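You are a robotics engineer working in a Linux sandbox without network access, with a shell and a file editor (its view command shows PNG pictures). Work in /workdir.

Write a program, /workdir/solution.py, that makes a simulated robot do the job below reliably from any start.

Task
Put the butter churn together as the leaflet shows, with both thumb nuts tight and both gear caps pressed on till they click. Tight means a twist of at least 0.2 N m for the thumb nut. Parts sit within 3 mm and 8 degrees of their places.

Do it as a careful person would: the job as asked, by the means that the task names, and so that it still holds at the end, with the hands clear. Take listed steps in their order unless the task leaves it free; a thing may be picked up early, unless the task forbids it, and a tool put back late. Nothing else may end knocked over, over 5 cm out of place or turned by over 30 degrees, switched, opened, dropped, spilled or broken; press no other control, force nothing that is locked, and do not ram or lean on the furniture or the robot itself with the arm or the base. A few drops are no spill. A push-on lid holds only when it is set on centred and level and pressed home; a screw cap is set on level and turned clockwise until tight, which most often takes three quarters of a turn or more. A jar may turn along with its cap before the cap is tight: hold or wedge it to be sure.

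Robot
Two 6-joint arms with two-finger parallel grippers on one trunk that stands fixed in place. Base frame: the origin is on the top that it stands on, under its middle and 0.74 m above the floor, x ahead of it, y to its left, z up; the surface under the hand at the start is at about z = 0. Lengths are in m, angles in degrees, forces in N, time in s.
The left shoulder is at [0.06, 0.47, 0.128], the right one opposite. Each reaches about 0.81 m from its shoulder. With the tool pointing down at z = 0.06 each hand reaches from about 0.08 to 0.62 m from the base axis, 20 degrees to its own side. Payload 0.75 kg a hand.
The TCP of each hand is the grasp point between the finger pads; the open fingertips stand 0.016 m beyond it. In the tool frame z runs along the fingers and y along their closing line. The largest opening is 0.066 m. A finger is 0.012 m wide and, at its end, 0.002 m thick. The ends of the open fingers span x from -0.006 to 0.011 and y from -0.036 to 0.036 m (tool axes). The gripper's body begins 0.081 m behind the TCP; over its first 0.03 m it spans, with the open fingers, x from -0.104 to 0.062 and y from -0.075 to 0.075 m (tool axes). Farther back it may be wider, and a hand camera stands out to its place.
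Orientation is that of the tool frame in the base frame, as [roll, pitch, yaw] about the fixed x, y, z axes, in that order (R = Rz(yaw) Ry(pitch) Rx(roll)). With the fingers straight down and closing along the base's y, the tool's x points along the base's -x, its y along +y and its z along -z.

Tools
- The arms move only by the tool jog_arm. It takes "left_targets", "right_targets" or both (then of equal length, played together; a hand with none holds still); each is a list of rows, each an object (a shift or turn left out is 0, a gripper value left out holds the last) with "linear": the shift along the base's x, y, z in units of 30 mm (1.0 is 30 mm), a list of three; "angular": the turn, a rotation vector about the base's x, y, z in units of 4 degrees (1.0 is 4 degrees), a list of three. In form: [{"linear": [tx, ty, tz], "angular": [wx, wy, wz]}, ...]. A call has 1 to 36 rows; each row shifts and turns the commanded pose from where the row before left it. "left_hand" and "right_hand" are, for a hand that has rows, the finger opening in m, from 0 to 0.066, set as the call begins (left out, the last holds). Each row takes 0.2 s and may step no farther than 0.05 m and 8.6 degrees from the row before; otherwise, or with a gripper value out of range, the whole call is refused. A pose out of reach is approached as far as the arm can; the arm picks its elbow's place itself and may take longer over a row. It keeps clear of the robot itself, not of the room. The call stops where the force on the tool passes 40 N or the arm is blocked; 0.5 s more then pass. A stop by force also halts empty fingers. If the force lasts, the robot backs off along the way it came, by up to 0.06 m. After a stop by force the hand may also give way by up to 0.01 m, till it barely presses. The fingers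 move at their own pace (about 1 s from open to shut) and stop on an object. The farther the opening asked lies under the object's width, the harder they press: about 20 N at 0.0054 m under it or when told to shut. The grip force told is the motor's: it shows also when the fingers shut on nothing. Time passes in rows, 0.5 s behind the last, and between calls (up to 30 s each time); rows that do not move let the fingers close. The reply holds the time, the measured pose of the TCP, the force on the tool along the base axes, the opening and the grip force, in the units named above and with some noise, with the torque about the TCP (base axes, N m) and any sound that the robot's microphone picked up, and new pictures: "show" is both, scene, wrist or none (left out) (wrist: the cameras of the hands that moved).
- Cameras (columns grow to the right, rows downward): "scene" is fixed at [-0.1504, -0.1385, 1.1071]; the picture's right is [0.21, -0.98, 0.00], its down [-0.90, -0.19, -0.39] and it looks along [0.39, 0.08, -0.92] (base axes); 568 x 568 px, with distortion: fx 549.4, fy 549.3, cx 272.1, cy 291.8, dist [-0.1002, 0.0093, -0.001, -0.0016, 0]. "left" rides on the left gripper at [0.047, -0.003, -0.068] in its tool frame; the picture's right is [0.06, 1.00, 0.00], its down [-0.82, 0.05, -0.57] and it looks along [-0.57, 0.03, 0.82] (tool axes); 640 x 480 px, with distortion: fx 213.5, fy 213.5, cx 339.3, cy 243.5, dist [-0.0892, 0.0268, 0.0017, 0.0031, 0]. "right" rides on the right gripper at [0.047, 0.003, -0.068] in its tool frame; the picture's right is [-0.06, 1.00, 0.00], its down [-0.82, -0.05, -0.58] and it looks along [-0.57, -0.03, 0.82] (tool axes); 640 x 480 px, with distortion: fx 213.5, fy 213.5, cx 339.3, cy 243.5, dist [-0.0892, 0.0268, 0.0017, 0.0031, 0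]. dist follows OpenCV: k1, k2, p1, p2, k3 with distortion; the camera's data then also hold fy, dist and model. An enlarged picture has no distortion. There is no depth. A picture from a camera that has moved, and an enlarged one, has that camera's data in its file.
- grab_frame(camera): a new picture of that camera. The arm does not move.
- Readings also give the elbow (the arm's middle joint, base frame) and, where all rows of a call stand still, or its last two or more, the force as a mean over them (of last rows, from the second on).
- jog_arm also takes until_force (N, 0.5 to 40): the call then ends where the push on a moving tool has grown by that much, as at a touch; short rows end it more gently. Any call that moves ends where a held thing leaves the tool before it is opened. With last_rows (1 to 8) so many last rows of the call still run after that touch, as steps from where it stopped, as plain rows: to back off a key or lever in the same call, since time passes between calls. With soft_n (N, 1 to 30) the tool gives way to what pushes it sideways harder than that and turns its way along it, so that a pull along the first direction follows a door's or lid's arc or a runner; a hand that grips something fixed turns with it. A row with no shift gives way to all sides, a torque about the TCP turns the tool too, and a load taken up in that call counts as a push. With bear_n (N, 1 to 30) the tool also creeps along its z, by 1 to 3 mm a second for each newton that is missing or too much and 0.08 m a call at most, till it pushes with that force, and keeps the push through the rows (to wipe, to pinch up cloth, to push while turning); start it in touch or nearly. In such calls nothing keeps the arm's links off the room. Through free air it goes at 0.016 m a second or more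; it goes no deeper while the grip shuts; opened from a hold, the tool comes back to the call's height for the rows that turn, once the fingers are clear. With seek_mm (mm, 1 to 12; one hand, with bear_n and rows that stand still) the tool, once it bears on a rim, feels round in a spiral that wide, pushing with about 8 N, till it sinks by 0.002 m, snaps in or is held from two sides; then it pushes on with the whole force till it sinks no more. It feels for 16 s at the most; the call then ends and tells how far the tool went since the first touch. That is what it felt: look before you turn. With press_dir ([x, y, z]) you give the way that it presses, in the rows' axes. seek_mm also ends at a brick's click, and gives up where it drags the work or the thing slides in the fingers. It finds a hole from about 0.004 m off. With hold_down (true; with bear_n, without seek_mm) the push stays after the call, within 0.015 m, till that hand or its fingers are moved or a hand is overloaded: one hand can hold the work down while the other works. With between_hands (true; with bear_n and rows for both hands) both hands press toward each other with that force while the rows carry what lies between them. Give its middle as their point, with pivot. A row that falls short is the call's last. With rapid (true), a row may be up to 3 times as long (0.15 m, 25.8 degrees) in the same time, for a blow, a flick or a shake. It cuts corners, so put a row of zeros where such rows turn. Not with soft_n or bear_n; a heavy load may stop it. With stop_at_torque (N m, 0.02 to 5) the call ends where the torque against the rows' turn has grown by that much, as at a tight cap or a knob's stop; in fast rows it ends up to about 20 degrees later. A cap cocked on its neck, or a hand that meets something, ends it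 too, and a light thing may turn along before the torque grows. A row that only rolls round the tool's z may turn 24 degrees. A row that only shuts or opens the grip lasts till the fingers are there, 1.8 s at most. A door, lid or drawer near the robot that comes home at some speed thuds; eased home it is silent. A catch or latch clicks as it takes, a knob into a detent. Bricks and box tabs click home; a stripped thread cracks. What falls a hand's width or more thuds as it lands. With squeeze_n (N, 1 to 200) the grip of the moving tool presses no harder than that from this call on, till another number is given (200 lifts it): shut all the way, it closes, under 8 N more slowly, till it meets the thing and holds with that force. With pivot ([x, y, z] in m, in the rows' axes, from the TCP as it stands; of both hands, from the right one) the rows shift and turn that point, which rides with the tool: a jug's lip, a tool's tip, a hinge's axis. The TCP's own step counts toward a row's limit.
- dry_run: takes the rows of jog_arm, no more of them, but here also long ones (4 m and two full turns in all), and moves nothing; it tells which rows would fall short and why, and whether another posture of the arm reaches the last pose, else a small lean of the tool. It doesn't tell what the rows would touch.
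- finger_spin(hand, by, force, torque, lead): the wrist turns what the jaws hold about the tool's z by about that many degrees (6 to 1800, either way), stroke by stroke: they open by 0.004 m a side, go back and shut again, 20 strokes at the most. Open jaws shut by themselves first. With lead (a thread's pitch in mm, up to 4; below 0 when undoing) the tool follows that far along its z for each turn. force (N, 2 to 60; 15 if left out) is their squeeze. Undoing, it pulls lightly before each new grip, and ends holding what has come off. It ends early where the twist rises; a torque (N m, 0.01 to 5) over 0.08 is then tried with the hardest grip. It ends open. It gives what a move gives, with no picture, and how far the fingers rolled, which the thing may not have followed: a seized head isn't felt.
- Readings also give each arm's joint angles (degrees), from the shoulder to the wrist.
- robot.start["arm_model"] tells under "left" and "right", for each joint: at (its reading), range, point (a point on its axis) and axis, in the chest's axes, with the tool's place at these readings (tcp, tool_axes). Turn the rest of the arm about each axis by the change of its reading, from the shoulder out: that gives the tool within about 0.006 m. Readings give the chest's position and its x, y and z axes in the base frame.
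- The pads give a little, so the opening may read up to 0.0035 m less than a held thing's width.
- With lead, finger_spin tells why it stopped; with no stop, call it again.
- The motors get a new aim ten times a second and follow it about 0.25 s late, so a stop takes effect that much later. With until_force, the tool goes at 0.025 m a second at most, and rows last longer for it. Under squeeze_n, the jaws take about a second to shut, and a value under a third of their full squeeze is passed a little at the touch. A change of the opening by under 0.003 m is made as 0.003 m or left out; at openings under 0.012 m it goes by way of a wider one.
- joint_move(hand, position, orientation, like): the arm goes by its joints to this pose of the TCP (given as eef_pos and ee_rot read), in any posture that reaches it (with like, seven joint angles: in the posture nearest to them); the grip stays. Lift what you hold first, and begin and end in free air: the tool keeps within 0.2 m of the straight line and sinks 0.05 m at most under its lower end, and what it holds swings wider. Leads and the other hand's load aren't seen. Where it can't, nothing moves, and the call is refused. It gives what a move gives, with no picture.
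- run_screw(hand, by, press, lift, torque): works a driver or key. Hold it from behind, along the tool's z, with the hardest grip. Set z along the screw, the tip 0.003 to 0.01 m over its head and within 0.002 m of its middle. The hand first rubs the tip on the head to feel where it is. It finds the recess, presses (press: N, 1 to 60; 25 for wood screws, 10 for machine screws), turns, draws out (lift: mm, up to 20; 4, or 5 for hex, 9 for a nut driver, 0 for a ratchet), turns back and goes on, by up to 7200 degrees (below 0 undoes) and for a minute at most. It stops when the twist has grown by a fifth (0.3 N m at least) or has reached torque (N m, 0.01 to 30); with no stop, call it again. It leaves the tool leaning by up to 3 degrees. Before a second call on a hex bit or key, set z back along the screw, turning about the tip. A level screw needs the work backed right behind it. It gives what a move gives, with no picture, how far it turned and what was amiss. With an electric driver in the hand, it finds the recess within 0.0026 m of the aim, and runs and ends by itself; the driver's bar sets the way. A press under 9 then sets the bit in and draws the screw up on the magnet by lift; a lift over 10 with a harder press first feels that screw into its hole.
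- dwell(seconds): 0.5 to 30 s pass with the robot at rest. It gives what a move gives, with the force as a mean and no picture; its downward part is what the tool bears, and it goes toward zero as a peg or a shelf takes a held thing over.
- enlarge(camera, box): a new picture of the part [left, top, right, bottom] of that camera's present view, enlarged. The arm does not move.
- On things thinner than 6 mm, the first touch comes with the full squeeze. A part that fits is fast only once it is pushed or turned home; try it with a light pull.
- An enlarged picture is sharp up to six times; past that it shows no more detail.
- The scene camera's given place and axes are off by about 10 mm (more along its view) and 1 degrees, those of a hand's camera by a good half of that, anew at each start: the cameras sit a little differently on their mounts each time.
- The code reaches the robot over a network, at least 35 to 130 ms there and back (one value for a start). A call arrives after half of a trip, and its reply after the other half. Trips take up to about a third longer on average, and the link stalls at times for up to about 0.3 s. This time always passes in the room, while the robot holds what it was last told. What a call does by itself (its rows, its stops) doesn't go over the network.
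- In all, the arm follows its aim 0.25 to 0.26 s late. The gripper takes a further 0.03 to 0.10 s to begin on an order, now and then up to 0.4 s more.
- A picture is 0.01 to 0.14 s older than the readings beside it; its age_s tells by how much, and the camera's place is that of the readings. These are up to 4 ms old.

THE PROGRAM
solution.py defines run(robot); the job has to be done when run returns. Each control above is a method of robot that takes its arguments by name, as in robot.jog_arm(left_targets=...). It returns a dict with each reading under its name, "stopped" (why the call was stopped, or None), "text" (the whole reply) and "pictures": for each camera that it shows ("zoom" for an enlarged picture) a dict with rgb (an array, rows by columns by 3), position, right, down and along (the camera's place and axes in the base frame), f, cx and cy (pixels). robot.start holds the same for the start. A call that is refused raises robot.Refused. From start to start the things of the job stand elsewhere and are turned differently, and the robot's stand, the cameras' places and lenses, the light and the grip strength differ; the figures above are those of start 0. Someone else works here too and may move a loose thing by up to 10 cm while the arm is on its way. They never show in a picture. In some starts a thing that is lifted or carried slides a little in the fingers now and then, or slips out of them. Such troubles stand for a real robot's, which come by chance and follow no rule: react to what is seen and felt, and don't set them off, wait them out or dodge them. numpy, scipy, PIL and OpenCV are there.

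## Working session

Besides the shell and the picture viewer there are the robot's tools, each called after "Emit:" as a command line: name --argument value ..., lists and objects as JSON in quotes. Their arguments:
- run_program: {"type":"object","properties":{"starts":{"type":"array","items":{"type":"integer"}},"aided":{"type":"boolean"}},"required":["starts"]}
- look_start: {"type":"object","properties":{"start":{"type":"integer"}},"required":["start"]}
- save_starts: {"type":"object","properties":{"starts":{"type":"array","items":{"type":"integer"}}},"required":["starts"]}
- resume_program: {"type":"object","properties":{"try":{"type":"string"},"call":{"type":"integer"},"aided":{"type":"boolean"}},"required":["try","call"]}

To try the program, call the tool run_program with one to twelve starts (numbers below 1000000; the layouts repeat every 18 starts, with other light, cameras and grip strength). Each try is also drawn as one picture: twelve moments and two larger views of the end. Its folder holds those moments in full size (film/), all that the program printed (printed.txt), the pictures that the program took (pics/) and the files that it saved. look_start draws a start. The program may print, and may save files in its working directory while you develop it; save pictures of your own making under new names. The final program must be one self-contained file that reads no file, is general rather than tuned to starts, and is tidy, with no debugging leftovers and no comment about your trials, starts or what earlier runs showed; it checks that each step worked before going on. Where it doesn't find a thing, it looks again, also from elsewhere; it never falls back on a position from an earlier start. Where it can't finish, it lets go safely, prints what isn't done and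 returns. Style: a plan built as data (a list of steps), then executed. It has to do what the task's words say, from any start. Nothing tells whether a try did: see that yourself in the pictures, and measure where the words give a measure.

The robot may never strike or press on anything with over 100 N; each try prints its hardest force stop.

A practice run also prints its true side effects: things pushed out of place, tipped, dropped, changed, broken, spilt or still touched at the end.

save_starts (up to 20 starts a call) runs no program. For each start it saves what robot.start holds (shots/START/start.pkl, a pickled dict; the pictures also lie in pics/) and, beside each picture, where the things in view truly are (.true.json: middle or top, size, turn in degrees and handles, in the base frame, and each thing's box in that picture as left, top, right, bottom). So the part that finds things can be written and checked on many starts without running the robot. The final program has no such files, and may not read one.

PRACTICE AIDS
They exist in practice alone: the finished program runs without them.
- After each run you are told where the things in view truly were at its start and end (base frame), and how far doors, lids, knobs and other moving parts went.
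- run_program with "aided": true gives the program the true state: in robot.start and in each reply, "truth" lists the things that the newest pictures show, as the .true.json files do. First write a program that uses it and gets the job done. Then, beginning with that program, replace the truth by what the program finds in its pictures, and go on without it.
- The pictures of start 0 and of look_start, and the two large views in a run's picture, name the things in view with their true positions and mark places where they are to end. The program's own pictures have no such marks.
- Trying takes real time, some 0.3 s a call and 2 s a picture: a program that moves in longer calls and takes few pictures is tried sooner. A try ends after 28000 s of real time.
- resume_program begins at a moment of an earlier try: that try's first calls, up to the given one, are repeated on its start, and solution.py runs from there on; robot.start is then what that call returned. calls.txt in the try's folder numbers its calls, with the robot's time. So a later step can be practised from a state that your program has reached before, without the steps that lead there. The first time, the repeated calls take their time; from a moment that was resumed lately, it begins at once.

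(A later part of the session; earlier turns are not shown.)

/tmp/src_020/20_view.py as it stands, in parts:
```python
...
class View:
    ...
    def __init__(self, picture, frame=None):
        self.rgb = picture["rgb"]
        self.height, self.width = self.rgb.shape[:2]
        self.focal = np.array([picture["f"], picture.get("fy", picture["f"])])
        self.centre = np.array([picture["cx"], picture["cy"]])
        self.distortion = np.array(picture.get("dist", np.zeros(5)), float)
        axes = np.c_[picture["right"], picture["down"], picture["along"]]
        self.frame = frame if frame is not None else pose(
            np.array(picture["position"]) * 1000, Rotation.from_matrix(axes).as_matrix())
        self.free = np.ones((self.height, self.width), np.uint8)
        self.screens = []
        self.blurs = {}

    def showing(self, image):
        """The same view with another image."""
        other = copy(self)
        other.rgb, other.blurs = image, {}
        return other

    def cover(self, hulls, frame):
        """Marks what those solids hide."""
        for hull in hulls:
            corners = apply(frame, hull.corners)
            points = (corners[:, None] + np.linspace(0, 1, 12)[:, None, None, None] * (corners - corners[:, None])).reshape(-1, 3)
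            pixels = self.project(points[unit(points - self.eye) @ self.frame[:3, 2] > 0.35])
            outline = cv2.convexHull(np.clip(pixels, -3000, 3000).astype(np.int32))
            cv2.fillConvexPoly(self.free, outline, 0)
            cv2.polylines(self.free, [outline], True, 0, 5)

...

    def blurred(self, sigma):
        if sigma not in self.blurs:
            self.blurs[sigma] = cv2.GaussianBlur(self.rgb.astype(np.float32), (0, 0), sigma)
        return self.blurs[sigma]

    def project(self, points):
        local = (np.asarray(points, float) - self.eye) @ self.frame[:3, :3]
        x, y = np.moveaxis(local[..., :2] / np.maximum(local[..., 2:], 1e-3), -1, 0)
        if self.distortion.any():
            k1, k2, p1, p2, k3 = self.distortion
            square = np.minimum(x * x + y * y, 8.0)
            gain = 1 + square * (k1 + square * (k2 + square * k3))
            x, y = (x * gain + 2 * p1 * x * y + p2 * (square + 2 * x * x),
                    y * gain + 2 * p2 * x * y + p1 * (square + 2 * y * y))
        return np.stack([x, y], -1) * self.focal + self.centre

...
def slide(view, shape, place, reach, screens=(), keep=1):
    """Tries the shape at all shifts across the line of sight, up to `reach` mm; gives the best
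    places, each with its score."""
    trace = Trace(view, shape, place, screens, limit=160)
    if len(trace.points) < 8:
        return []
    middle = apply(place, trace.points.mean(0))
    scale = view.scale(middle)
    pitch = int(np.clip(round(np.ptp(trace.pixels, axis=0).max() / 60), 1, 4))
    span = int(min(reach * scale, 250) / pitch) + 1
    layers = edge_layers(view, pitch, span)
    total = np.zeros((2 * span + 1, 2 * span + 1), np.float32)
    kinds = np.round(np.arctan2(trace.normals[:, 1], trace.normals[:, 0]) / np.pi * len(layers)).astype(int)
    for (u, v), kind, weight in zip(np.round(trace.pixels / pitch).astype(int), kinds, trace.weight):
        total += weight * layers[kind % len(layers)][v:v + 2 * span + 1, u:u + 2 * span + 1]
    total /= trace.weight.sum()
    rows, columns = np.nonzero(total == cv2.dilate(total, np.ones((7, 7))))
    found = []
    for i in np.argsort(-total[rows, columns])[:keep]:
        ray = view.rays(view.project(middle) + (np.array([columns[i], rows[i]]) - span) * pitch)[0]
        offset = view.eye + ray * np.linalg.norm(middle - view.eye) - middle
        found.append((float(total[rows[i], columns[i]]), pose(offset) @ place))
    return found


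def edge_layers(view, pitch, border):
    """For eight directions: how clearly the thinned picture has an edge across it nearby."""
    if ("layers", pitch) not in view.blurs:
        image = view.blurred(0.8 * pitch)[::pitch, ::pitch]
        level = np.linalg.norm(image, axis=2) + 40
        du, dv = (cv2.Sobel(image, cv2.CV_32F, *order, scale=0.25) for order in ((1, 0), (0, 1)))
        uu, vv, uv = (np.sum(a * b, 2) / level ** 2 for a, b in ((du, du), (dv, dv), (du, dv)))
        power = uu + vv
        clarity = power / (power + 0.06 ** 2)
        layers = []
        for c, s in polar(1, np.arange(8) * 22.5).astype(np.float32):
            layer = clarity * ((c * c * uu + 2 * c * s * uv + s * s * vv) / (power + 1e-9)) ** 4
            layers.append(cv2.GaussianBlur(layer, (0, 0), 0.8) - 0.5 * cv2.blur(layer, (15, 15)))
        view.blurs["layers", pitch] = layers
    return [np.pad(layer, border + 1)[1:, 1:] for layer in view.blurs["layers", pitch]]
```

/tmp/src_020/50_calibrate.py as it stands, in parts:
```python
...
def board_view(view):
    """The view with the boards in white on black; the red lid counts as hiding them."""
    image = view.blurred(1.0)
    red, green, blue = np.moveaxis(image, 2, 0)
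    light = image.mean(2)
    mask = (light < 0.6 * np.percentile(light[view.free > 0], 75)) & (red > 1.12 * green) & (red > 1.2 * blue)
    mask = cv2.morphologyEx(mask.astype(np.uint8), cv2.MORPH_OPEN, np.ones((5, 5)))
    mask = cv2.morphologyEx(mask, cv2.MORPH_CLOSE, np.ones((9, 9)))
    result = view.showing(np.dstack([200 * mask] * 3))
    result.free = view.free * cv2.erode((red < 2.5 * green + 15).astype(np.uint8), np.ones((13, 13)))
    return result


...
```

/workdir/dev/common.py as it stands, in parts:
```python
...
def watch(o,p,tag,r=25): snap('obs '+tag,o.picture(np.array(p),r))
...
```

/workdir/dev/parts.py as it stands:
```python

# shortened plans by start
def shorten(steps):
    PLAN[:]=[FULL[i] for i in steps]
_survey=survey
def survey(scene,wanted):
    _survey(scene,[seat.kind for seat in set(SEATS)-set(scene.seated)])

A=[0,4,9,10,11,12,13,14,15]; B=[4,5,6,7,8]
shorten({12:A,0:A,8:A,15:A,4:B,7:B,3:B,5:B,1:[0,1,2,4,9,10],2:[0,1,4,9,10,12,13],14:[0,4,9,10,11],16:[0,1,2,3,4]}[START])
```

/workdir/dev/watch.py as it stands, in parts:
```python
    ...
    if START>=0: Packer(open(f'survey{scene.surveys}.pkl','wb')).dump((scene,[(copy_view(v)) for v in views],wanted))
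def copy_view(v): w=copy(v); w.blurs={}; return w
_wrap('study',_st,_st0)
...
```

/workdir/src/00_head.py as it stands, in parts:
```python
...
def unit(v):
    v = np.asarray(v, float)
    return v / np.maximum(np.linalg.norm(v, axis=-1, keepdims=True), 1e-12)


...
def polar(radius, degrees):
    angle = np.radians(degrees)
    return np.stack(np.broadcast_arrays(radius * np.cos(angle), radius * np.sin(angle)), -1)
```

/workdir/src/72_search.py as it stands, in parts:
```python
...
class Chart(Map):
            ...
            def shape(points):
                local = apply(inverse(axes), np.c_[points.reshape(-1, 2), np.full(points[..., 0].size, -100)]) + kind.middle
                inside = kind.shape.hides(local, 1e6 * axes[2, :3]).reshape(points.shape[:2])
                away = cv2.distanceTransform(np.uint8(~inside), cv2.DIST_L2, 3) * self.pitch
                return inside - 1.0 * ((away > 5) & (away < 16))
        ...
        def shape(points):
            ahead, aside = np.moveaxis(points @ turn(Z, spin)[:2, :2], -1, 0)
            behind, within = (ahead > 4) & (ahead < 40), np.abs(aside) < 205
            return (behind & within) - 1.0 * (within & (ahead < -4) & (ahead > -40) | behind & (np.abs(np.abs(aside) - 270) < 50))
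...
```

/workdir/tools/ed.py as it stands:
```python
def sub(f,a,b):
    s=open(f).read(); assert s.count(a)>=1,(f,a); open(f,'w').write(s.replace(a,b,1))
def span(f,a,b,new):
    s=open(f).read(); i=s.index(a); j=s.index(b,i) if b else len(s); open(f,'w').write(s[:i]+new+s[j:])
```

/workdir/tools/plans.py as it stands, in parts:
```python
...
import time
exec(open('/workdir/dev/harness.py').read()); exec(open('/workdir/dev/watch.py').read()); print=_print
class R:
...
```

```bash
cd /workdir; cat > /tmp/u.py <<'EOF'
exec(open('/workdir/tools/ed.py').read())
f='/workdir/src/20_view.py'
sub(f,"        self.screens = []\n        self.blurs = {}\n","        self.screens = []\n")
span(f,"    def showing(self, image):","    def cover","")
span(f,"    def blurred(self, sigma):","    def project",'''    @lru_cache(maxsize=8)
    def blurred(self, sigma):
        return cv2.GaussianBlur(self.rgb.astype(np.float32), (0, 0), sigma)

''')
sub(f,"    layers = edge_layers(view, pitch, span)\n","    layers = edge_layers(view, pitch)\n")
sub(f,'''        total += weight * layers[kind % len(layers)][v:v + 2 * span + 1, u:u + 2 * span + 1]
''','''        top, left = max(span - v, 0), max(span - u, 0)
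        patch = layers[kind % len(layers)][v - span + top:v + span + 1, u - span + left:u + span + 1]
        total[top:top + patch.shape[0], left:left + patch.shape[1]] += weight * patch
''')
span(f,"def edge_layers(view, pitch, border):",None,'''@lru_cache(maxsize=2)
def edge_layers(view, pitch):
    """For eight directions: how clearly the thinned picture has an edge across it nearby."""
    image = view.blurred(0.8 * pitch)[::pitch, ::pitch]
    level = np.linalg.norm(image, axis=2) + 40
    du, dv = (cv2.Sobel(image, cv2.CV_32F, *order, scale=0.25) for order in ((1, 0), (0, 1)))
    uu, vv, uv = (np.sum(a * b, 2) / level ** 2 for a, b in ((du, du), (dv, dv), (du, dv)))
    power = uu + vv
    clarity = power / (power + 0.06 ** 2)
    layers = (clarity * ((c * c * uu + 2 * c * s * uv + s * s * vv) / (power + 1e-9)) ** 4
              for c, s in polar(1, np.arange(8) * 22.5).astype(np.float32))
    return [cv2.GaussianBlur(layer, (0, 0), 0.8) - 0.5 * cv2.blur(layer, (15, 15)) for layer in layers]
''')
f='/workdir/src/50_calibrate.py'
sub(f,"    result = view.showing(np.dstack([200 * mask] * 3))\n","    result = copy(view)\n    result.rgb = np.dstack([200 * mask] * 3)\n")
sub('/workdir/dev/watch.py',"w=copy(v); w.blurs={}; return w","return v")
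EOF
python3 /tmp/u.py; python3 /tmp/mem.py | cut -c1-200
```

```text
import peak MB 83 now 84 cpu 0.6
loaded peak MB 102 now 102 cpu 0.6
[0 0s]   calib 0.84 [array([-1.1,  0.2, -0.7,  3. , -0.1,  0.4]), array([-0.1, -0.3,  0.1,  0.8, -1.1,  1.8])] 3s
calib peak MB 161 now 155 cpu 3.4
[0 0s]   fit find_stand stand s=0.48 n=2020 d= [-111.9 -104.6   -0.2    0.1    0.   -42.1] at [ 320.6 -239.5   -0.2] yaw -90 tilt 0.1
find_stand peak MB 161 now 152 cpu 5.5
tones peak MB 243 now 243 cpu 5.6
find_leaflet peak MB 257 now 244 cpu 6.4
find_parts peak MB 278 now 258 cpu 25.6
[0 0s]   things stand [ 321. -240.   72.] | lid [ 424. -515.   32.] | wheel [ 159. -623.   23.] | r cap [492.  38.   9.] | r cap [ 433. -138.    8.] | pacer [ 213. -183.    7.] | b nut [ 260. -544.   
study peak MB 278 now 216 cpu 25.6
[0 0s]   fit find_stand stand s=0.50 n=2012 d= [ 0.   0.1 -0.5  0.1 -0.  -0. ] at [ 320.7 -239.6   -0.5] yaw -90 tilt 0.2
find_stand peak MB 278 now 156 cpu 27.6
tones peak MB 278 now 248 cpu 27.7
find_leaflet peak MB 278 now 259 cpu 28.7
find_parts peak MB 282 now 282 cpu 49.0
[0 0s]   things stand [ 320. -240.   72.] | lid [ 424. -515.   32.] | wheel [ 159. -623.   23.] | r cap [492.  38.   9.] | r cap [ 433. -138.    8.] | pacer [ 213. -183.    7.] | b nut [ 260. -544.   
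study2 peak MB 282 now 241 cpu 49.0
```

```bash
cd /workdir; cut -c1-230 runs/024_start3/log.txt | grep -v "fit churn"
```

```text
[3 8s]   fingers left 0.91
[18 23s]   fingers right 0.93
[33 41s]   calib 0.79 [array([ 0.2, -0.2, -0.1, -1.3,  0.2,  0.6]), array([ 0.1,  0. , -0.1, -1.5,  1.8,  2.8])] 2s
[33 41s]   fit find_stand stand s=0.48 n=1936 d= [-3.8 -2.  -0.1  0.   0.1  2. ] at [328.9  -4.8  -0.1] yaw -94 tilt 0.1
[33 41s]   things stand [329.  -5.  72.] | lid [ 419. -368.   33.] | wheel [ 143. -245.   29.] | r cap [376. 458.  10.] | r cap [459. 335.   7.] | pacer [320. 238.  21.] | b nut [ 295. -436.    4.] | b nut [ 251. -224.   21.] | sh
[33 41s] STEP 4 set the lid onto the posts
[33 41s]   WAY lid [ 419. -368.   33.] right cost 8.3 jaws 38 pick az 5 slant 2 slack 35 | end az 161 slant 0 slack 11 at [329.  -5. 121.] 0.1s
[38 50s]   loose lid s=0.58 n=669 d= [ 0.4 -0.6 -1.2  0.4  1.6 -0.1] mid [ 419.7 -366.6   32.1] yaw 110 tilt 0  TRUE [ 425. -364.   31.] foot 12 yaw 111 tilt 0 [lid:0.58 lid:0.58 lid:0.58] 1.8s
[38 50s]   WAY lid [ 420. -367.   32.] right cost 8.2 jaws 38 pick az 5 slant 0 slack 35 | end az 161 slant 0 slack 11 at [329.  -5. 121.] 0.1s
[44 61s]   approach 25.4 in 5: off [ 0.2 -0.5 25.1] F [0.5 0.2 0.5] rot [-0.1 -0.  -0. ] open 38.1
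[49 66s]   sink -0.2 True in 5: off [-0.3  0.8 -0.9] F [-0.1  0.5  0.3] rot [ 0.3 -0.2 -0. ] open 38.1 behind 1.0
[52 70s]   load lid s=0.51 n=258 d= [-0.2 -0.7  0.1  0.5 -0.   0.1] mid [ 420.  -366.5   31.9] yaw 110 tilt 0 open 20.7 grip 32.7 TRUE [ 425. -364.   31.] foot 12 yaw 111 tilt 0 [lid:0.51] 0.1s
[55 78s]   load lid s=0.48 n=257 d= [-0.4 -0.4 -0.4 -0.9 -0.1 -0. ] mid [334.7  -1.9 196.3] yaw -95 tilt 5 open 20.7 grip 33.2 TRUE [337.  -1. 193.] foot 167 yaw -94 tilt 5 [lid:0.48 lid:0.35] 0.3s
[63 88s]   load lid s=0.50 n=258 d= [-0.  -0.  -0.2 -0.1  0.  -0. ] mid [331.   -8.9 195.7] yaw -94 tilt 1 open 20.7 grip 33.1 TRUE [334.  -6. 194.] foot 174 yaw -93 tilt 0 [lid:0.50 lid:0.32] 0.3s
[76 103s]   approach 28.5 in 13: off [ 0.1  0.5 30.5] F [-1.8 -4.3 -2.7] rot [-0.1  0.1 -0.1] open 20.7
[81 109s]   sink 20.5 True in 5: off [ 1.  -0.1 17.3] F [ 2.8  4.8 -0.1] rot [-0.3 -0.  -0.1] open 20.7 behind 0.0
[88 116s]   sink -1.5 True in 7: off [-0.1 -0.2 -1.2] F [2.8 5.4 1.4] rot [ 0.3 -0.2  0. ] open 20.7 behind 3.0
[91 122s]   >> jog_arm None right hand out of reach, approached as far as the arm can: row 9 (row 9: the arm is stretched; short by 0.009 m and 0.0 degrees)
[96 125s]   fit fitted lid s=0.61 n=675 d= [ 1.8 -0.8  0.8  0.   0.4  0.1] at [328.4  -6.6 122.1] yaw -94 tilt 0.4
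[96 125s]   INSPECT lid height 0.8 miss [-0.9 -1.7  0.8] TRUE [332.  -3. 137.] foot 118 yaw -94 tilt 0 TRUE [332.  -2.  72.] foot 0 yaw -94 tilt 0
[96 125s] CHECKPOINT 4 call 96
[96 125s] ## done: set the lid onto the posts
[96 125s] STEP 5 set a thumb nut onto the left post
[96 125s]   WAY thumb nut [ 251. -224.   21.] right cost 15.6 jaws 42 pick az -50 slant 17 slack 45 | end az 71 slant 20 slack 8 at [335.  73. 127.] 1.2s
[101 143s]   loose thumb nut s=0.81 n=175 d= [  0.8   0.1  -1.1  -2.6  -1.5 -10.7] mid [ 251.6 -223.1   19.4] yaw -0 tilt 0  TRUE [ 256. -221.   19.] foot 12 yaw -105 tilt 0 [ nut:0.81  nut:0.81  nut:0.81 gear:0.17 gear:0.19 hing:
[101 143s]   WAY thumb nut [ 252. -223.   19.] right cost 16.3 jaws 42 pick az 149 slant 20 slack 44 | end az 71 slant 20 slack 8 at [335.  73. 127.] 1.2s
[107 159s]   approach 16.1 in 5: off [ 0.3  0.1 15.6] F [0.7 0.8 1.2] rot [ 0.  -0.1 -0.1] open 42.8
[110 162s]   sink -0.2 True in 3: off [-0.3  0.1 -0.3] F [0.  0.2 2. ] rot [0.  0.2 0.1] open 42.8 behind 1.2
[113 165s]   load thumb nut s=0.78 n=86 d= [ 0.3 -0.7  0.4  0.4  0.5  0.8] mid [ 252.1 -223.4   20. ] yaw 0 tilt 1 open 25.0 grip 32.7 TRUE [ 256. -221.   19.] foot 12 yaw -104 tilt 0 [ nut:0.78] 0.1s
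[116 172s]   load thumb nut s=0.67 n=86 d= [ 0.2 -0.1 -0.1 -0.1 -0.1  0.1] mid [336.3  66.6 179.7] yaw -79 tilt 3 open 25.0 grip 32.2 TRUE [339.  70. 178.] foot 171 yaw 176 tilt 3 [ nut:0.67] 0.1s
[122 179s]   load thumb nut s=0.66 n=86 d= [ 0.  -0.  -0.  -0.   0.   0.1] mid [330.3  63.9 181. ] yaw -80 tilt 0 open 25.0 grip 32.8 TRUE [333.  67. 180.] foot 173 yaw 176 tilt 0 [ nut:0.66] 0.1s
[135 193s]   approach 22.5 in 13: off [ 0.5  0.  18.6] F [-2.4 -5.  -1.8] rot [-0.5 -0.   0. ] open 25.0
[141 199s]   sink 14.5 False in 6: off [ 0.7  1.1 18.4] F [ 0.1 -0.3  9.2] rot [ 0.8 -0.4 -0. ] open 25.0 behind 8.2
[141 199s]   sink -1.5 False in 0: off [ 0.7  1.1 18.4] F [ 0.1 -0.3  9.2] rot [ 0.8 -0.4 -0. ] open 25.0 behind 8.2
[143 200s]   load thumb nut s=0.66 n=86 d= [ 0.1 -0.   0.   0.  -0.1  0. ] mid [333.9  73.5 159.8] yaw -79 tilt 0 open 25.0 grip 33.3 TRUE [337.  77. 159.] foot 152 yaw 177 tilt 0 [ nut:0.66] 0.1s
[149 207s]   approach 21.4 in 6: off [-0.  -0.4 14.1] F [-1.7 -4.4 -2.3] rot [-0.6  0.4 -0.1] open 25.0
[150 208s]   sink 13.4 True in 1: off [ 0.5  0.4 13.4] F [1.4 1.3 3.3] rot [-0.4  0.1 -0. ] open 25.0 behind 0.7
[155 213s]   sink -1.5 False in 5: off [ 0.2 -0.2  6.9] F [-0.4 -2.6  7.8] rot [ 0.4 -0.3 -0.2] open 24.8 behind 9.1
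[163 221s]   fit fitted thumb nut s=0.71 n=189 d= [ 0.9 -0.9  6.7 -0.   0.3  0.8] at [334.1  72.5 133.4] yaw -78 tilt 0.3
[163 221s]   INSPECT thumb nut height 6.7 miss [-0.7 -1.1  6.7] TRUE [337.  76. 139.] foot 132 yaw 177 tilt 0 TRUE [332.  -2.  72.] foot 0 yaw -94 tilt 0
[163 221s] CHECKPOINT 5 call 163
[163 221s] ## done: set a thumb nut onto the left post
[163 221s] STEP 6 tighten the left thumb nut
[170 241s]   fit fitted thumb nut s=0.75 n=195 d= [ 0.8 -0.9  6.7  0.   0.   0.1] at [334.6  73.9 133.3] yaw -79 tilt 0.0
[170 241s]   INSPECT thumb nut height 6.7 miss [-0.7 -1.   6.7] TRUE [337.  76. 139.] foot 132 yaw 177 tilt 0 TRUE [332.  -2.  72.] foot 0 yaw -94 tilt 0
[176 251s]   approach 12.0 in 5: off [-0.1 -1.1 12.5] F [0.  0.3 0.7] rot [-0.1 -0.1  0.1] open 38.1
[178 253s]   sink 1.0 True in 2: off [-0.5 -0.5  0.9] F [ 1.9 -1.2  1.1] rot [-0.1 -0.1  0.1] open 38.1 behind 0.2
[181 258s]   fit pinch_nut thumb nut s=0.72 n=98 d= [-0.1 -0.1  0.5  0.2  0.1  0.2] at [334.5  74.  133.8] yaw -78 tilt 0.2
[189 266s]   settle in 8: off [ 1.2 -0.7  0.4] F [-1.2  0.2 -0.4] rot [-0.3 -0.2  0.2] open 38.1
[191 275s]   stroke 331 asked 0.15 stopped False spin 165 F [ 0.  -0.6  4.1] T [0.2, 0.04, 0.05] open 24.8 33.4 TRUE [338.  76. 138.] foot 131 yaw -151 tilt 0
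[194 282s]   fit pinch_nut thumb nut s=0.73 n=98 d= [-0.2  0.3 -1.   0.1  0.   1.8] at [334.8  74.3 132.8] yaw -77 tilt 0.1
[196 284s]   settle in 2: off [ 0.2 -0.8  0.5] F [0.  0.8 0.6] rot [-0.1 -0.2  0.2] open 38.8
[198 294s]   stroke 331 asked 0.15 stopped False spin 165 F [ 1.  -1.1  0.3] T [0.12, -0.15, 0.06] open 25.5 32.6 TRUE [338.  76. 137.] foot 130 yaw -121 tilt 0
[201 300s]   fit pinch_nut thumb nut s=0.73 n=98 d= [-0.1  0.2 -1.1  0.1  0.1  0.3] at [334.9  74.4 131.8] yaw -76 tilt 0.2
[202 301s]   settle in 1: off [-0.2 -0.2  0.5] F [ 0.6 -0.7 -0.2] rot [0.1 0.  0.3] open 38.4
[204 311s]   stroke 331 asked 0.15 stopped False spin 165 F [ 1.3 -1.5  4.5] T [0.21, -0.04, 0.09] open 25.8 32.8 TRUE [337.  77. 136.] foot 129 yaw -91 tilt 0
[207 317s]   fit pinch_nut thumb nut s=0.72 n=98 d= [-0.9 -0.5 -0.6  0.2  0.1 -0.3] at [334.2  75.2 131.2] yaw -77 tilt 0.2
[208 319s]   settle in 1: off [-0.3 -0.4  0.8] F [-0.4  1.  -0.3] rot [0.  0.1 0.2] open 38.9
[210 328s]   stroke 331 asked 0.15 stopped False spin 165 F [ 0.9 -0.3  0.4] T [0.24, -0.22, 0.06] open 25.8 32.5 TRUE [337.  78. 135.] foot 128 yaw -62 tilt 0
[213 334s]   fit pinch_nut thumb nut s=0.71 n=98 d= [-0.5 -0.2 -1.2  0.2  0.  -0.6] at [334.   75.6 130. ] yaw -77 tilt 0.2
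[220 342s]   settle in 7: off [-0.2  0.6 -0.9] F [ 0.9 -0.3 -1.1] rot [ 0.1 -0.  -0.1] open 38.8
[222 351s]   stroke 331 asked 0.15 stopped False spin 165 F [-0.5  1.7  0.1] T [0.03, -0.01, 0.06] open 25.3 33.0 TRUE [340.  81. 135.] foot 128 yaw -33 tilt 0
[225 357s]   fit pinch_nut thumb nut s=0.71 n=98 d= [-2.7  3.9 -1.   0.1  0.1 -1.8] at [337.2  79.1 129. ] yaw -79 tilt 0.1
[230 362s]   settle in 5: off [ 0.2 -0.4  0.2] F [-0.7  0.6 -0.3] rot [-0.1 -0.2 -0.1] open 38.2
[232 372s]   stroke 331 asked 0.15 stopped False spin 166 F [-0.6  2.1 -0.5] T [0.12, -0.23, 0.08] open 24.8 33.0 TRUE [340.  82. 134.] foot 127 yaw -4 tilt 0
[235 378s]   fit pinch_nut thumb nut s=0.71 n=98 d= [-1.2  0.6 -0.8  0.2  0.  -0.5] at [337.5  80.4 128.2] yaw -80 tilt 0.2
[239 382s]   settle in 4: off [ 0.2  0.2 -0.9] F [-0.1 -1.  -0.5] rot [0.2 0.2 0.3] open 38.8
[241 390s]   >> jog_arm stopped in row 25 (left hand): the torque grew by the amount asked; the commanded pose is now the measured one stopped in row 25 (left hand): the torque grew by the amount asked; the commanded pose is now t
[241 390s]   stroke 331 asked 0.15 stopped True spin 68 F [ 0.   0.6 -0.1] T [-0.06, 0.07, -0.24] open 24.8 32.8 TRUE [340.  83. 133.] foot 126 yaw 129 tilt 0
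[244 395s]   fit pinch_nut thumb nut s=0.68 n=98 d= [-0.7 -0.3 -0.3  0.2 -0.  -1.7] at [337.1  81.1 127.8] yaw -81 tilt 0.2
[248 400s]   settle in 4: off [-0.2  0.1  1.3] F [-0.8 -0.7 -0.2] rot [0.  0.2 0.2] open 38.8
[250 405s]   stroke 16 asked 0.28 stopped False spin -150 F [ 2.5 -3.   0.4] T [0.02, -0.02, 0.12] open 25.2 33.4 TRUE [340.  83. 133.] foot 126 yaw 126 tilt 0
[253 407s]   fit pinch_nut thumb nut s=0.71 n=97 d= [-0.  -0.1  0.   0.2  0.1 11.8] at [337.   81.1 127.8] yaw -69 tilt 0.2
[254 409s]   settle in 1: off [0.3 0.3 1.1] F [0.  0.8 0.2] rot [-0.2 -0.2  0.2] open 38.1
[256 412s]   >> jog_arm stopped in row 2 (left hand): the torque grew by the amount asked; the commanded pose is now the measured one stopped in row 2 (left hand): the torque grew by the amount asked; the commanded pose is now the
[256 412s]   stroke 332 asked 0.15 stopped True spin -164 F [-0.9  1.5  0.1] T [-0.07, 0.15, -0.25] open 25.8 32.7 TRUE [340.  83. 133.] foot 126 yaw 128 tilt 0
[259 415s]   fit pinch_nut thumb nut s=0.70 n=97 d= [ 0.   0.1 -0.3  0.1  0.   1.9] at [337.1  81.  127.6] yaw -67 tilt 0.1
[268 424s]   settle in 9: off [ 0.7  0.1 -0.7] F [ 0.7 -1.4  0.8] rot [ 0.1 -0.1 -0.3] open 38.9
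[270 429s]   stroke 16 asked 0.28 stopped False spin -150 F [-0.7 -1.4 -0.2] T [0.02, 0.0, 0.14] open 25.3 32.9 TRUE [340.  83. 133.] foot 126 yaw 125 tilt 0
[273 432s]   fit pinch_nut thumb nut s=0.71 n=97 d= [ 0.1  0.   0.2  0.2  0.1 -2.8] at [337.1  81.  127.7] yaw -70 tilt 0.2
[275 434s]   settle in 2: off [0.  0.4 0.3] F [0.7 0.3 0.6] rot [0.1 0.1 0.4] open 38.2
[277 438s]   >> jog_arm stopped in row 2 (left hand): the torque grew by the amount asked; the commanded pose is now the measured one stopped in row 2 (left hand): the torque grew by the amount asked; the commanded pose is now the
[277 438s]   stroke 332 asked 0.15 stopped True spin -164 F [-0.5  0.8  0.4] T [-0.04, 0.02, -0.22] open 25.8 32.5 TRUE [340.  83. 133.] foot 126 yaw 121 tilt 0
[280 440s]   fit pinch_nut thumb nut s=0.69 n=98 d= [ 0.1 -0.1 -0.2  0.2  0.  11.2] at [337.1  80.8 127.5] yaw -59 tilt 0.2
[281 442s]   settle in 1: off [ 0.6 -0.6  0.3] F [-0.8  0.6  0. ] rot [-0.2 -0.1  0.1] open 38.8
[283 445s]   >> jog_arm stopped in row 3 (left hand): the torque grew by the amount asked; the commanded pose is now the measured one stopped in row 3 (left hand): the torque grew by the amount asked; the commanded pose is now the
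[283 445s]   stroke 16 asked 0.27 stopped True spin -165 F [-0.6 -0.2  0.3] T [-0.01, 0.07, -0.18] open 25.7 33.4 TRUE [340.  83. 133.] foot 126 yaw 120 tilt 0
[286 447s]   fit pinch_nut thumb nut s=0.68 n=98 d= [-0.   0.2  0.3  0.2 -0.  -1.1] at [337.3  81.  127.9] yaw -60 tilt 0.2
[288 449s]   settle in 2: off [ 0.4 -0.1 -0.4] F [-0.7  0.1 -0.4] rot [0.1 0.  0.2] open 38.6
[290 453s]   >> jog_arm stopped in row 3 (left hand): the torque grew by the amount asked; the commanded pose is now the measured one stopped in row 3 (left hand): the torque grew by the amount asked; the commanded pose is now the
[290 453s]   stroke 16 asked 0.26 stopped True spin -164 F [0.5 0.1 1.3] T [-0.05, 0.02, -0.2] open 25.7 33.0 TRUE [340.  83. 133.] foot 126 yaw 119 tilt 0
[297 459s]   fit fitted thumb nut s=0.73 n=183 d= [ 0.3 -1.1  1.3 -0.1  0.3  0.2] at [336.2  81.  127.6] yaw -61 tilt 0.3
[297 459s]   INSPECT thumb nut height 1.3 miss [-0.8 -0.8  1.3] TRUE [340.  83. 133.] foot 126 yaw 119 tilt 0 TRUE [334.   5.  72.] foot 0 yaw -94 tilt 0
[297 459s] CHECKPOINT 6 call 297
[297 459s] ## done: tighten the left thumb nut
[297 459s] STEP 7 set the other thumb nut onto the right post
[299 459s]   WAY thumb nut [ 295. -436.    4.] right cost 11.2 jaws 42 pick az 90 slant 8 slack 29 | end az 70 slant 10 slack 26 at [323. -74. 127.] 0.4s
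[306 476s]   loose thumb nut s=0.69 n=195 d= [-1.   5.1  7.2 30.3  0.4 13.8] mid [ 294.5 -434.1   10.3] yaw 15 tilt 28  TRUE [ 301. -431.   10.] foot -3 yaw -166 tilt 27 [ nut:0.18  nut:0.35  nut:0.69  nut:0.31  nut:0.69 gear:0.16
[306 476s]   WAY thumb nut [ 294. -434.   10.] right cost 10.6 jaws 42 pick az -103 slant 12 slack 41 | end az 55 slant 20 slack 31 at [323. -74. 127.] 0.9s
[312 491s]   approach 20.9 in 5: off [ 0.2  0.3 21.3] F [-1.5 -0.4  0.9] rot [ 0.2 -0.4 -0.3] open 42.8
[316 495s]   sink -0.2 True in 4: off [ 0.9 -0.6 -0.4] F [0.8 0.1 1.5] rot [-0.1 -0.3 -0.2] open 42.8 behind 1.5
[319 498s]   load thumb nut s=0.72 n=88 d= [ 0.3  0.4 -0.5  0.7 -1.   1.3] mid [ 293.2 -433.7   10.4] yaw 1 tilt 28 open 25.8 grip 33.0 TRUE [ 299. -431.   10.] foot -4 yaw -165 tilt 28 [ nut:0.72] 0.1s
[322 507s]   load thumb nut s=0.67 n=88 d= [-0.  -0.2 -0.1 -0.2  0.   0.3] mid [328.3 -80.6 176.2] yaw 161 tilt 2 open 25.8 grip 32.8 TRUE [332. -78. 175.] foot 168 yaw -4 tilt 2 [ nut:0.67] 0.1s
[328 513s]   load thumb nut s=0.68 n=88 d= [-0.  -0.  -0.  -0.   0.  -0.1] mid [323.9 -75.2 183.6] yaw 160 tilt 0 open 25.8 grip 33.2 TRUE [328. -72. 183.] foot 176 yaw -5 tilt 0 [ nut:0.68] 0.1s
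[345 530s]   approach 22.5 in 17: off [-0.2  0.1 21.8] F [-0.1  2.5 -0.4] rot [0.  0.2 0.1] open 25.8
[353 538s]   sink 14.5 True in 8: off [-0.4  0.1 14.5] F [ 0.7 -0.4  1.2] rot [ 0.3 -0.1 -0.2] open 25.8 behind 5.0
[357 543s]   sink -1.5 False in 4: off [-0.1 -0.2  6.5] F [-3.8 -5.3 11.9] rot [ 0.4 -0.1  0.2] open 25.8 behind 8.5
[365 551s]   fit fitted thumb nut s=0.73 n=176 d= [ 0.1  0.3  6.6  0.2 -0.4 -0.2] at [324.2 -75.7 132.9] yaw 160 tilt 0.5
[365 551s]   INSPECT thumb nut height 6.6 miss [-0.2 -0.2  6.6] TRUE [328. -73. 139.] foot 132 yaw -4 tilt 0 TRUE [334.   5.  72.] foot 0 yaw -94 tilt 0
[365 551s] CHECKPOINT 7 call 365
[365 551s] ## done: set the other thumb nut onto the right post
[365 551s] STEP 8 tighten the right thumb nut
[371 559s]   approach 12.0 in 5: off [-0.3 -0.1 11.7] F [-0.4 -0.5  0.2] rot [0.  0.1 0. ] open 38.8
[374 562s]   sink 1.0 True in 3: off [0.3 0.1 0.9] F [-0.3  1.   1.2] rot [ 0.3 -0.2  0.1] open 38.8 behind 2.0
[377 566s]   fit pinch_nut thumb nut s=0.82 n=98 d= [-1.  -0.4  0.4  0.1 -0.3 -0.2] at [325.3 -75.6 133.3] yaw 160 tilt 0.3
[381 571s]   settle in 4: off [-0.2 -0.1  0.2] F [-0.8 -1.5  0.2] rot [ 0.1 -0.1  0.2] open 38.8
[383 580s]   stroke 332 asked 0.15 stopped False spin 165 F [-1.1 -2.   7.6] T [-0.08, 0.01, 0.08] open 24.8 33.3 TRUE [328. -73. 138.] foot 131 yaw 30 tilt 0
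[386 586s]   fit pinch_nut thumb nut s=0.80 n=98 d= [  0.1   0.   -0.9   0.   -0.3 -11. ] at [325.2 -75.7 132.5] yaw 149 tilt 0.3
[391 591s]   settle in 5: off [-0.8 -0.2 -0.3] F [-1.3 -2.1 -1.2] rot [-0.2 -0.1 -0.2] open 38.8
[393 601s]   stroke 330 asked 0.15 stopped False spin 166 F [-1.4 -2.5 -0.3] T [0.02, 0.0, 0.09] open 24.8 33.0 TRUE [326. -73. 138.] foot 130 yaw 64 tilt 0
[396 607s]   fit pinch_nut thumb nut s=0.80 n=98 d= [  1.6   1.5  -1.    0.1  -0.2 -10.2] at [323.1 -76.2 131.5] yaw 139 tilt 0.3
[400 611s]   settle in 4: off [-0.1  0.4  0.4] F [ 1.2  1.  -1.2] rot [ 0.1 -0.   0.4] open 38.9
[402 621s]   stroke 331 asked 0.15 stopped False spin 166 F [-0.7 -3.4 -0.5] T [0.03, 0.1, 0.1] open 25.7 32.9 TRUE [325. -74. 137.] foot 130 yaw 95 tilt 0
[405 626s]   fit pinch_nut thumb nut s=0.79 n=98 d= [ 0.5  1.2 -0.8  0.1 -0.2  0.3] at [321.9 -76.7 130.7] yaw 139 tilt 0.3
[410 632s]   settle in 5: off [ 0.6 -0.9  0.3] F [-0.4 -0.3 -1.2] rot [-0.1 -0.3 -0.3] open 38.6
[412 642s]   stroke 331 asked 0.15 stopped False spin 165 F [ 0.  -1.2 -1.6] T [0.07, -0.12, 0.07] open 25.8 33.4 TRUE [323. -74. 136.] foot 129 yaw 125 tilt 0
[415 647s]   fit pinch_nut thumb nut s=0.77 n=98 d= [ 1.5  2.  -0.8  0.1 -0.2 -0.1] at [319.4 -77.3 129.9] yaw 139 tilt 0.3
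[419 652s]   settle in 4: off [-0.8 -0.6 -0.6] F [ 0.5  0.2 -0.7] rot [ 0.1 -0.1  0.3] open 38.9
[421 661s]   stroke 331 asked 0.15 stopped False spin 166 F [-1.  -3.9  0.6] T [-0.09, 0.14, 0.07] open 25.8 33.0 TRUE [323. -76. 135.] foot 128 yaw 152 tilt 0
[424 666s]   fit pinch_nut thumb nut s=0.78 n=98 d= [-1.3  0.8 -0.8  0.1 -0.2 -2.5] at [319.9 -78.8 129. ] yaw 137 tilt 0.3
[433 676s]   settle in 9: off [-1.3  0.9  0.1] F [-0.7  0.5 -1.7] rot [0.1 0.  0.2] open 38.8
[435 686s]   stroke 331 asked 0.15 stopped False spin 165 F [-1.2 -3.6 -0.2] T [-0.04, -0.06, 0.03] open 25.0 33.0 TRUE [322. -76. 134.] foot 127 yaw 179 tilt 0
[438 691s]   fit pinch_nut thumb nut s=0.77 n=97 d= [ 0.   0.9 -1.3  0.1 -0.2 -3.3] at [319.3 -79.4 127.7] yaw 133 tilt 0.3
[441 695s]   settle in 3: off [-0.1 -0.5 -0.5] F [ 0.1  0.2 -0.5] rot [-0.2  0.1  0.3] open 38.1
[443 702s]   >> jog_arm stopped in row 21 (right hand): the torque grew by the amount asked; the commanded pose is now the measured one stopped in row 21 (right hand): the torque grew by the amount asked; the commanded pose is now
[443 702s]   stroke 331 asked 0.15 stopped True spin 32 F [-0.8 -0.4  0.4] T [0.05, 0.06, -0.2] open 24.8 33.1 TRUE [322. -77. 133.] foot 126 yaw -15 tilt 0
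[446 706s]   fit pinch_nut thumb nut s=0.78 n=97 d= [ 0.   1.  -0.4  0.1 -0.2  0.8] at [318.5 -80.1 127.3] yaw 134 tilt 0.2
[447 708s]   settle in 1: off [ 1.  -0.2 -0.4] F [ 0.1 -0.5  0.1] rot [-0.5 -0.2  0.3] open 38.8
[449 714s]   stroke 16 asked 0.28 stopped False spin -151 F [-0.9  0.5 -0.5] T [-0.02, -0.05, 0.15] open 25.7 33.0 TRUE [322. -77. 133.] foot 126 yaw -20 tilt 0
[452 716s]   fit pinch_nut thumb nut s=0.77 n=98 d= [ 0.1  0.2 -0.1  0.1 -0.2 -4.8] at [318.3 -80.1 127.3] yaw 129 tilt 0.2
[453 717s]   settle in 1: off [ 0.7  0.1 -0.9] F [-0.3 -0.4  0.2] rot [-0.4 -0.1  0.2] open 38.6
[455 720s]   >> jog_arm stopped in row 2 (right hand): the torque grew by the amount asked; the commanded pose is now the measured one stopped in row 2 (right hand): the torque grew by the amount asked; the commanded pose is now t
[455 720s]   stroke 331 asked 0.15 stopped True spin -163 F [-1.6 -2.3 -0.5] T [0.09, 0.02, -0.17] open 25.5 33.0 TRUE [322. -77. 133.] foot 126 yaw -27 tilt 0
[458 723s]   fit pinch_nut thumb nut s=0.78 n=97 d= [ 0.1 -0.  -0.1  0.1 -0.1 -6.9] at [318.3 -80.  127.2] yaw 123 tilt 0.2
[460 725s]   settle in 2: off [ 0.1  0.2 -1. ] F [-0.4  0.6 -0.3] rot [-0.4 -0.1  0.3] open 38.4
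[462 729s]   >> jog_arm stopped in row 4 (right hand): the torque grew by the amount asked; the commanded pose is now the measured one stopped in row 4 (right hand): the torque grew by the amount asked; the commanded pose is now t
[462 729s]   stroke 16 asked 0.28 stopped True spin -164 F [-0.8 -0.7 -0.8] T [0.08, -0.06, -0.09] open 25.0 33.2 TRUE [321. -77. 133.] foot 126 yaw -30 tilt 0
[465 731s]   fit pinch_nut thumb nut s=0.79 n=97 d= [-0.3 -0.  -0.1  0.1 -0.2 11.5] at [318.5 -80.2 127.1] yaw 134 tilt 0.2
[470 737s]   settle in 5: off [-0.2 -1.7 -0.5] F [-1.4 -1.9 -2.4] rot [-0.5  0.  -0.1] open 38.9
[472 740s]   >> jog_arm stopped in row 3 (right hand): the torque grew by the amount asked; the commanded pose is now the measured one stopped in row 3 (right hand): the torque grew by the amount asked; the commanded pose is now t
[472 740s]   stroke 16 asked 0.27 stopped True spin -163 F [-0.2 -1.1  0.8] T [0.15, -0.04, -0.07] open 25.0 33.4 TRUE [320. -77. 133.] foot 126 yaw -33 tilt 0
[479 748s]   fit fitted thumb nut s=0.73 n=190 d= [-0.1  0.2  0.8  0.   0.2  0.9] at [316.4 -80.1 127.3] yaw 132 tilt 0.2
[479 748s]   INSPECT thumb nut height 0.8 miss [-0.1 -0.2  0.8] TRUE [320. -77. 133.] foot 126 yaw -33 tilt 0 TRUE [330.   0.  72.] foot 0 yaw -97 tilt 0
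[479 748s] CHECKPOINT 8 call 479
[479 748s] ## done: tighten the right thumb nut
```

```bash
cd /workdir; cut -c1-200 runs/024_start5/log.txt | grep -E "##|loose|stroke|INSPECT|things|WAY" | grep -v ">>"
```

```text
[33 39s]   things stand [296.  -0.  72.] | lid [ 355. -331.   33.] | wheel [ 200. -169.   35.] | r cap [369. 280.  20.] | r cap [401.  58.   6.] | pacer [118. 276.   8.] | b nut [ 129. -349.    7.] | 
[33 39s]   WAY lid [ 355. -331.   33.] right cost 8.0 jaws 38 pick az 152 slant 1 slack 39 | end az 150 slant 0 slack 13 at [296.  -0. 121.] 0.1s
[38 46s]   loose lid s=0.14 n=759 d= [-25.   -1.2   4.1 -11.3   2.   24.2] mid [ 356.9 -305.6   36.6] yaw -64 tilt 10  TRUE [ 366. -234.   31.] foot 12 yaw -88 tilt 0 [lid:0.07 lid:0.11 lid:0.14 lid:0
[38 46s] ## setback (set the lid onto the posts): the lid is not where it was seen
[68 95s]   things stand [296.  -0.  73.] | lid [ 367. -234.   33.] | wheel [ 199. -168.   34.] | r cap [368. 279.  20.] | r cap [400.  58.   8.] | pacer [117. 276.   8.] | b nut [ 129. -348.    7.] | 
[68 95s]   WAY lid [ 367. -234.   33.] right cost 7.9 jaws 38 pick az 153 slant 1 slack 42 | end az 151 slant 0 slack 13 at [296.  -0. 122.] 0.1s
[73 123s]   loose lid s=0.56 n=781 d= [ 0.3  0.4 -0.2 -1.3 -0.4 -0.4] mid [ 367.7 -234.4   32.8] yaw -88 tilt 0  TRUE [ 366. -234.   31.] foot 12 yaw -88 tilt 0 [lid:0.56 lid:0.56 lid:0.56] 1.9s
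[73 123s]   WAY lid [ 368. -234.   33.] right cost 7.9 jaws 38 pick az 152 slant 0 slack 42 | end az 151 slant 0 slack 13 at [296.  -0. 122.] 0.1s
[136 190s]   INSPECT lid height 1.1 miss [-1.2 -1.3  1.1] TRUE [294.  -1. 137.] foot 118 yaw -90 tilt 0 TRUE [295.   0.  72.] foot 0 yaw -90 tilt 0
[136 190s] ## done: set the lid onto the posts
[136 190s]   WAY thumb nut [ 211. -273.   19.] right cost 14.2 jaws 42 pick az -24 slant 18 slack 37 | end az 75 slant 20 slack 11 at [295.  78. 126.] 1.1s
[142 204s]   loose thumb nut s=0.77 n=177 d= [-0.1  0.2  0.3 -1.5 -2.5 -3.1] mid [ 210.9 -272.7   18.9] yaw 3 tilt 0  TRUE [ 210. -273.   19.] foot 12 yaw -103 tilt 0 [ nut:0.77  nut:0.77  nut:0.77 ge
[146 204s]   WAY thumb nut [ 211. -273.   19.] right cost 14.3 jaws 42 pick az 48 slant 20 slack 14 | end az 75 slant 20 slack 11 at [295.  78. 126.] 1.1s
[191 259s]   INSPECT thumb nut height 6.8 miss [-0.6  0.1  6.8] TRUE [293.  77. 139.] foot 132 yaw -73 tilt 0 TRUE [293.  -1.  72.] foot 0 yaw -89 tilt 0
[191 259s] ## done: set a thumb nut onto the left post
[198 276s]   INSPECT thumb nut height 6.9 miss [-0.5  0.1  6.9] TRUE [293.  77. 139.] foot 132 yaw -73 tilt 0 TRUE [293.  -1.  72.] foot 0 yaw -89 tilt 0
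[220 310s]   stroke 331 asked 0.15 stopped False spin 166 F [0.2 0.  1.3] T [0.0, 0.04, 0.03] open 24.9 33.0 TRUE [292.  77. 139.] foot 132 yaw -43 tilt 0
[226 327s]   stroke 331 asked 0.15 stopped False spin 165 F [ 1.1 -0.3 -0.5] T [-0.14, 0.08, 0.05] open 24.9 33.5 TRUE [292.  77. 138.] foot 131 yaw -12 tilt 0
[232 343s]   stroke 332 asked 0.15 stopped False spin 165 F [ 1.  -0.8 -0.4] T [-0.1, 0.06, 0.06] open 24.9 33.4 TRUE [294.  77. 137.] foot 130 yaw 20 tilt 0
[240 362s]   stroke 331 asked 0.15 stopped False spin 166 F [-0.3 -0.1  0.1] T [0.03, -0.01, 0.03] open 25.5 33.0 TRUE [294.  77. 136.] foot 129 yaw 51 tilt 0
[254 386s]   stroke 331 asked 0.15 stopped False spin 165 F [0.6 0.5 1. ] T [-0.16, 0.1, 0.05] open 25.8 33.2 TRUE [293.  77. 136.] foot 129 yaw 81 tilt 0
[268 411s]   stroke 331 asked 0.15 stopped False spin 165 F [ 2.2 -1.6 -0.8] T [-0.15, 0.11, 0.04] open 25.8 32.8 TRUE [294.  77. 134.] foot 127 yaw 111 tilt 0
[279 432s]   stroke 330 asked 0.15 stopped False spin 166 F [ 1.7 -1.   0.6] T [-0.11, 0.05, 0.03] open 25.2 33.1 TRUE [294.  77. 133.] foot 126 yaw 139 tilt 0
[287 446s]   stroke 332 asked 0.15 stopped True spin -32 F [-0.4  0.9 -0.9] T [0.01, 0.08, -0.23] open 24.9 32.6 TRUE [294.  77. 133.] foot 126 yaw 7 tilt 0
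[296 460s]   stroke 16 asked 0.28 stopped False spin -151 F [ 0.2 -0.4  0. ] T [0.0, 0.0, 0.32] open 25.8 32.9 TRUE [294.  77. 133.] foot 126 yaw -3 tilt 0
[302 467s]   stroke 331 asked 0.15 stopped True spin -164 F [ 1.3 -0.6  0. ] T [-0.04, 0.01, -0.27] open 24.9 32.5 TRUE [294.  77. 133.] foot 126 yaw -6 tilt 0
[310 476s]   stroke 16 asked 0.28 stopped True spin -162 F [0.6 0.7 0.9] T [-0.01, 0.03, -0.2] open 24.9 33.2 TRUE [294.  77. 133.] foot 126 yaw -6 tilt 0
[316 483s]   stroke 16 asked 0.27 stopped True spin -162 F [-0.6  1.5 -0.3] T [-0.03, 0.06, -0.11] open 24.9 33.2 TRUE [294.  77. 133.] foot 126 yaw -6 tilt 0
[323 490s]   INSPECT thumb nut height 1.0 miss [-0.6 -0.1  1. ] TRUE [294.  77. 133.] foot 126 yaw -6 tilt 0 TRUE [294.  -1.  72.] foot 0 yaw -90 tilt 0
[323 490s] ## done: tighten the left thumb nut
[382 490s]   WAY thumb nut [ 129. -348.    7.] right cost 12.4 jaws 42 pick az 66 slant 10 slack 25 | end az 75 slant 10 slack 17 at [296. -80. 125.] 1.0s
[390 519s]   loose thumb nut s=0.71 n=196 d= [-1.  -0.2  1.3  0.8  1.8 -6.5] mid [ 128.5 -348.9    8.2] yaw -1 tilt 1  TRUE [ 127. -348.    7.] foot 0 yaw 164 tilt 0 [ nut:0.71  nut:0.71  nut:0.71 gea
[452 519s]   WAY thumb nut [ 128. -349.    8.] right cost 11.4 jaws 42 pick az 59 slant 10 slack 25 | end az 75 slant 10 slack 17 at [296. -80. 125.] 1.1s
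[499 586s]   INSPECT thumb nut height 6.6 miss [-0.6 -0.2  6.6] TRUE [295. -79. 139.] foot 132 yaw -180 tilt 0 TRUE [294.  -1.  72.] foot 0 yaw -90 tilt 0
[499 586s] ## done: set the other thumb nut onto the right post
[520 617s]   stroke 332 asked 0.15 stopped False spin 166 F [ 0.5  0.8 -0.9] T [-0.04, -0.15, 0.06] open 24.9 32.7 TRUE [295. -79. 138.] foot 131 yaw -145 tilt 0
[532 639s]   stroke 331 asked 0.15 stopped False spin 166 F [1.3 1.2 0.9] T [0.08, -0.21, 0.05] open 24.9 32.9 TRUE [295. -79. 137.] foot 130 yaw -111 tilt 0
[539 658s]   stroke 332 asked 0.15 stopped False spin 165 F [ 0.3 -0.7 -0.1] T [0.0, -0.15, 0.05] open 24.9 33.2 TRUE [294. -81. 136.] foot 129 yaw -77 tilt 0
[545 674s]   stroke 332 asked 0.15 stopped False spin 165 F [-0.6  1.6  0.5] T [0.02, -0.23, 0.06] open 25.8 32.7 TRUE [294. -81. 135.] foot 128 yaw -47 tilt 0
[556 695s]   stroke 331 asked 0.15 stopped False spin 166 F [ 0.2 -0.6  0. ] T [0.07, -0.23, 0.08] open 25.8 32.9 TRUE [294. -81. 135.] foot 127 yaw -17 tilt 0
[564 713s]   stroke 332 asked 0.15 stopped False spin 166 F [1.  0.3 0.3] T [-0.06, -0.14, 0.08] open 25.2 33.1 TRUE [294. -82. 134.] foot 127 yaw 9 tilt 0
[571 729s]   stroke 332 asked 0.15 stopped True spin 49 F [0.3 0.5 1.4] T [-0.08, 0.07, -0.2] open 24.9 33.0 TRUE [294. -82. 133.] foot 126 yaw 155 tilt 0
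[577 740s]   stroke 16 asked 0.28 stopped True spin -155 F [-0.1  0.6  2.5] T [-0.23, -0.01, -0.1] open 24.9 33.2 TRUE [294. -82. 133.] foot 126 yaw 144 tilt 0
[583 750s]   stroke 16 asked 0.28 stopped True spin -156 F [0.2 0.8 3.5] T [-0.12, 0.05, -0.02] open 24.9 32.6 TRUE [294. -82. 133.] foot 126 yaw 143 tilt 0
[590 757s]   INSPECT thumb nut height 0.3 miss [-0.5 -0.2  0.3] TRUE [294. -82. 133.] foot 126 yaw 143 tilt 0 TRUE [294.  -4.  72.] foot 0 yaw -90 tilt 0
[590 757s] ## done: tighten the right thumb nut
```

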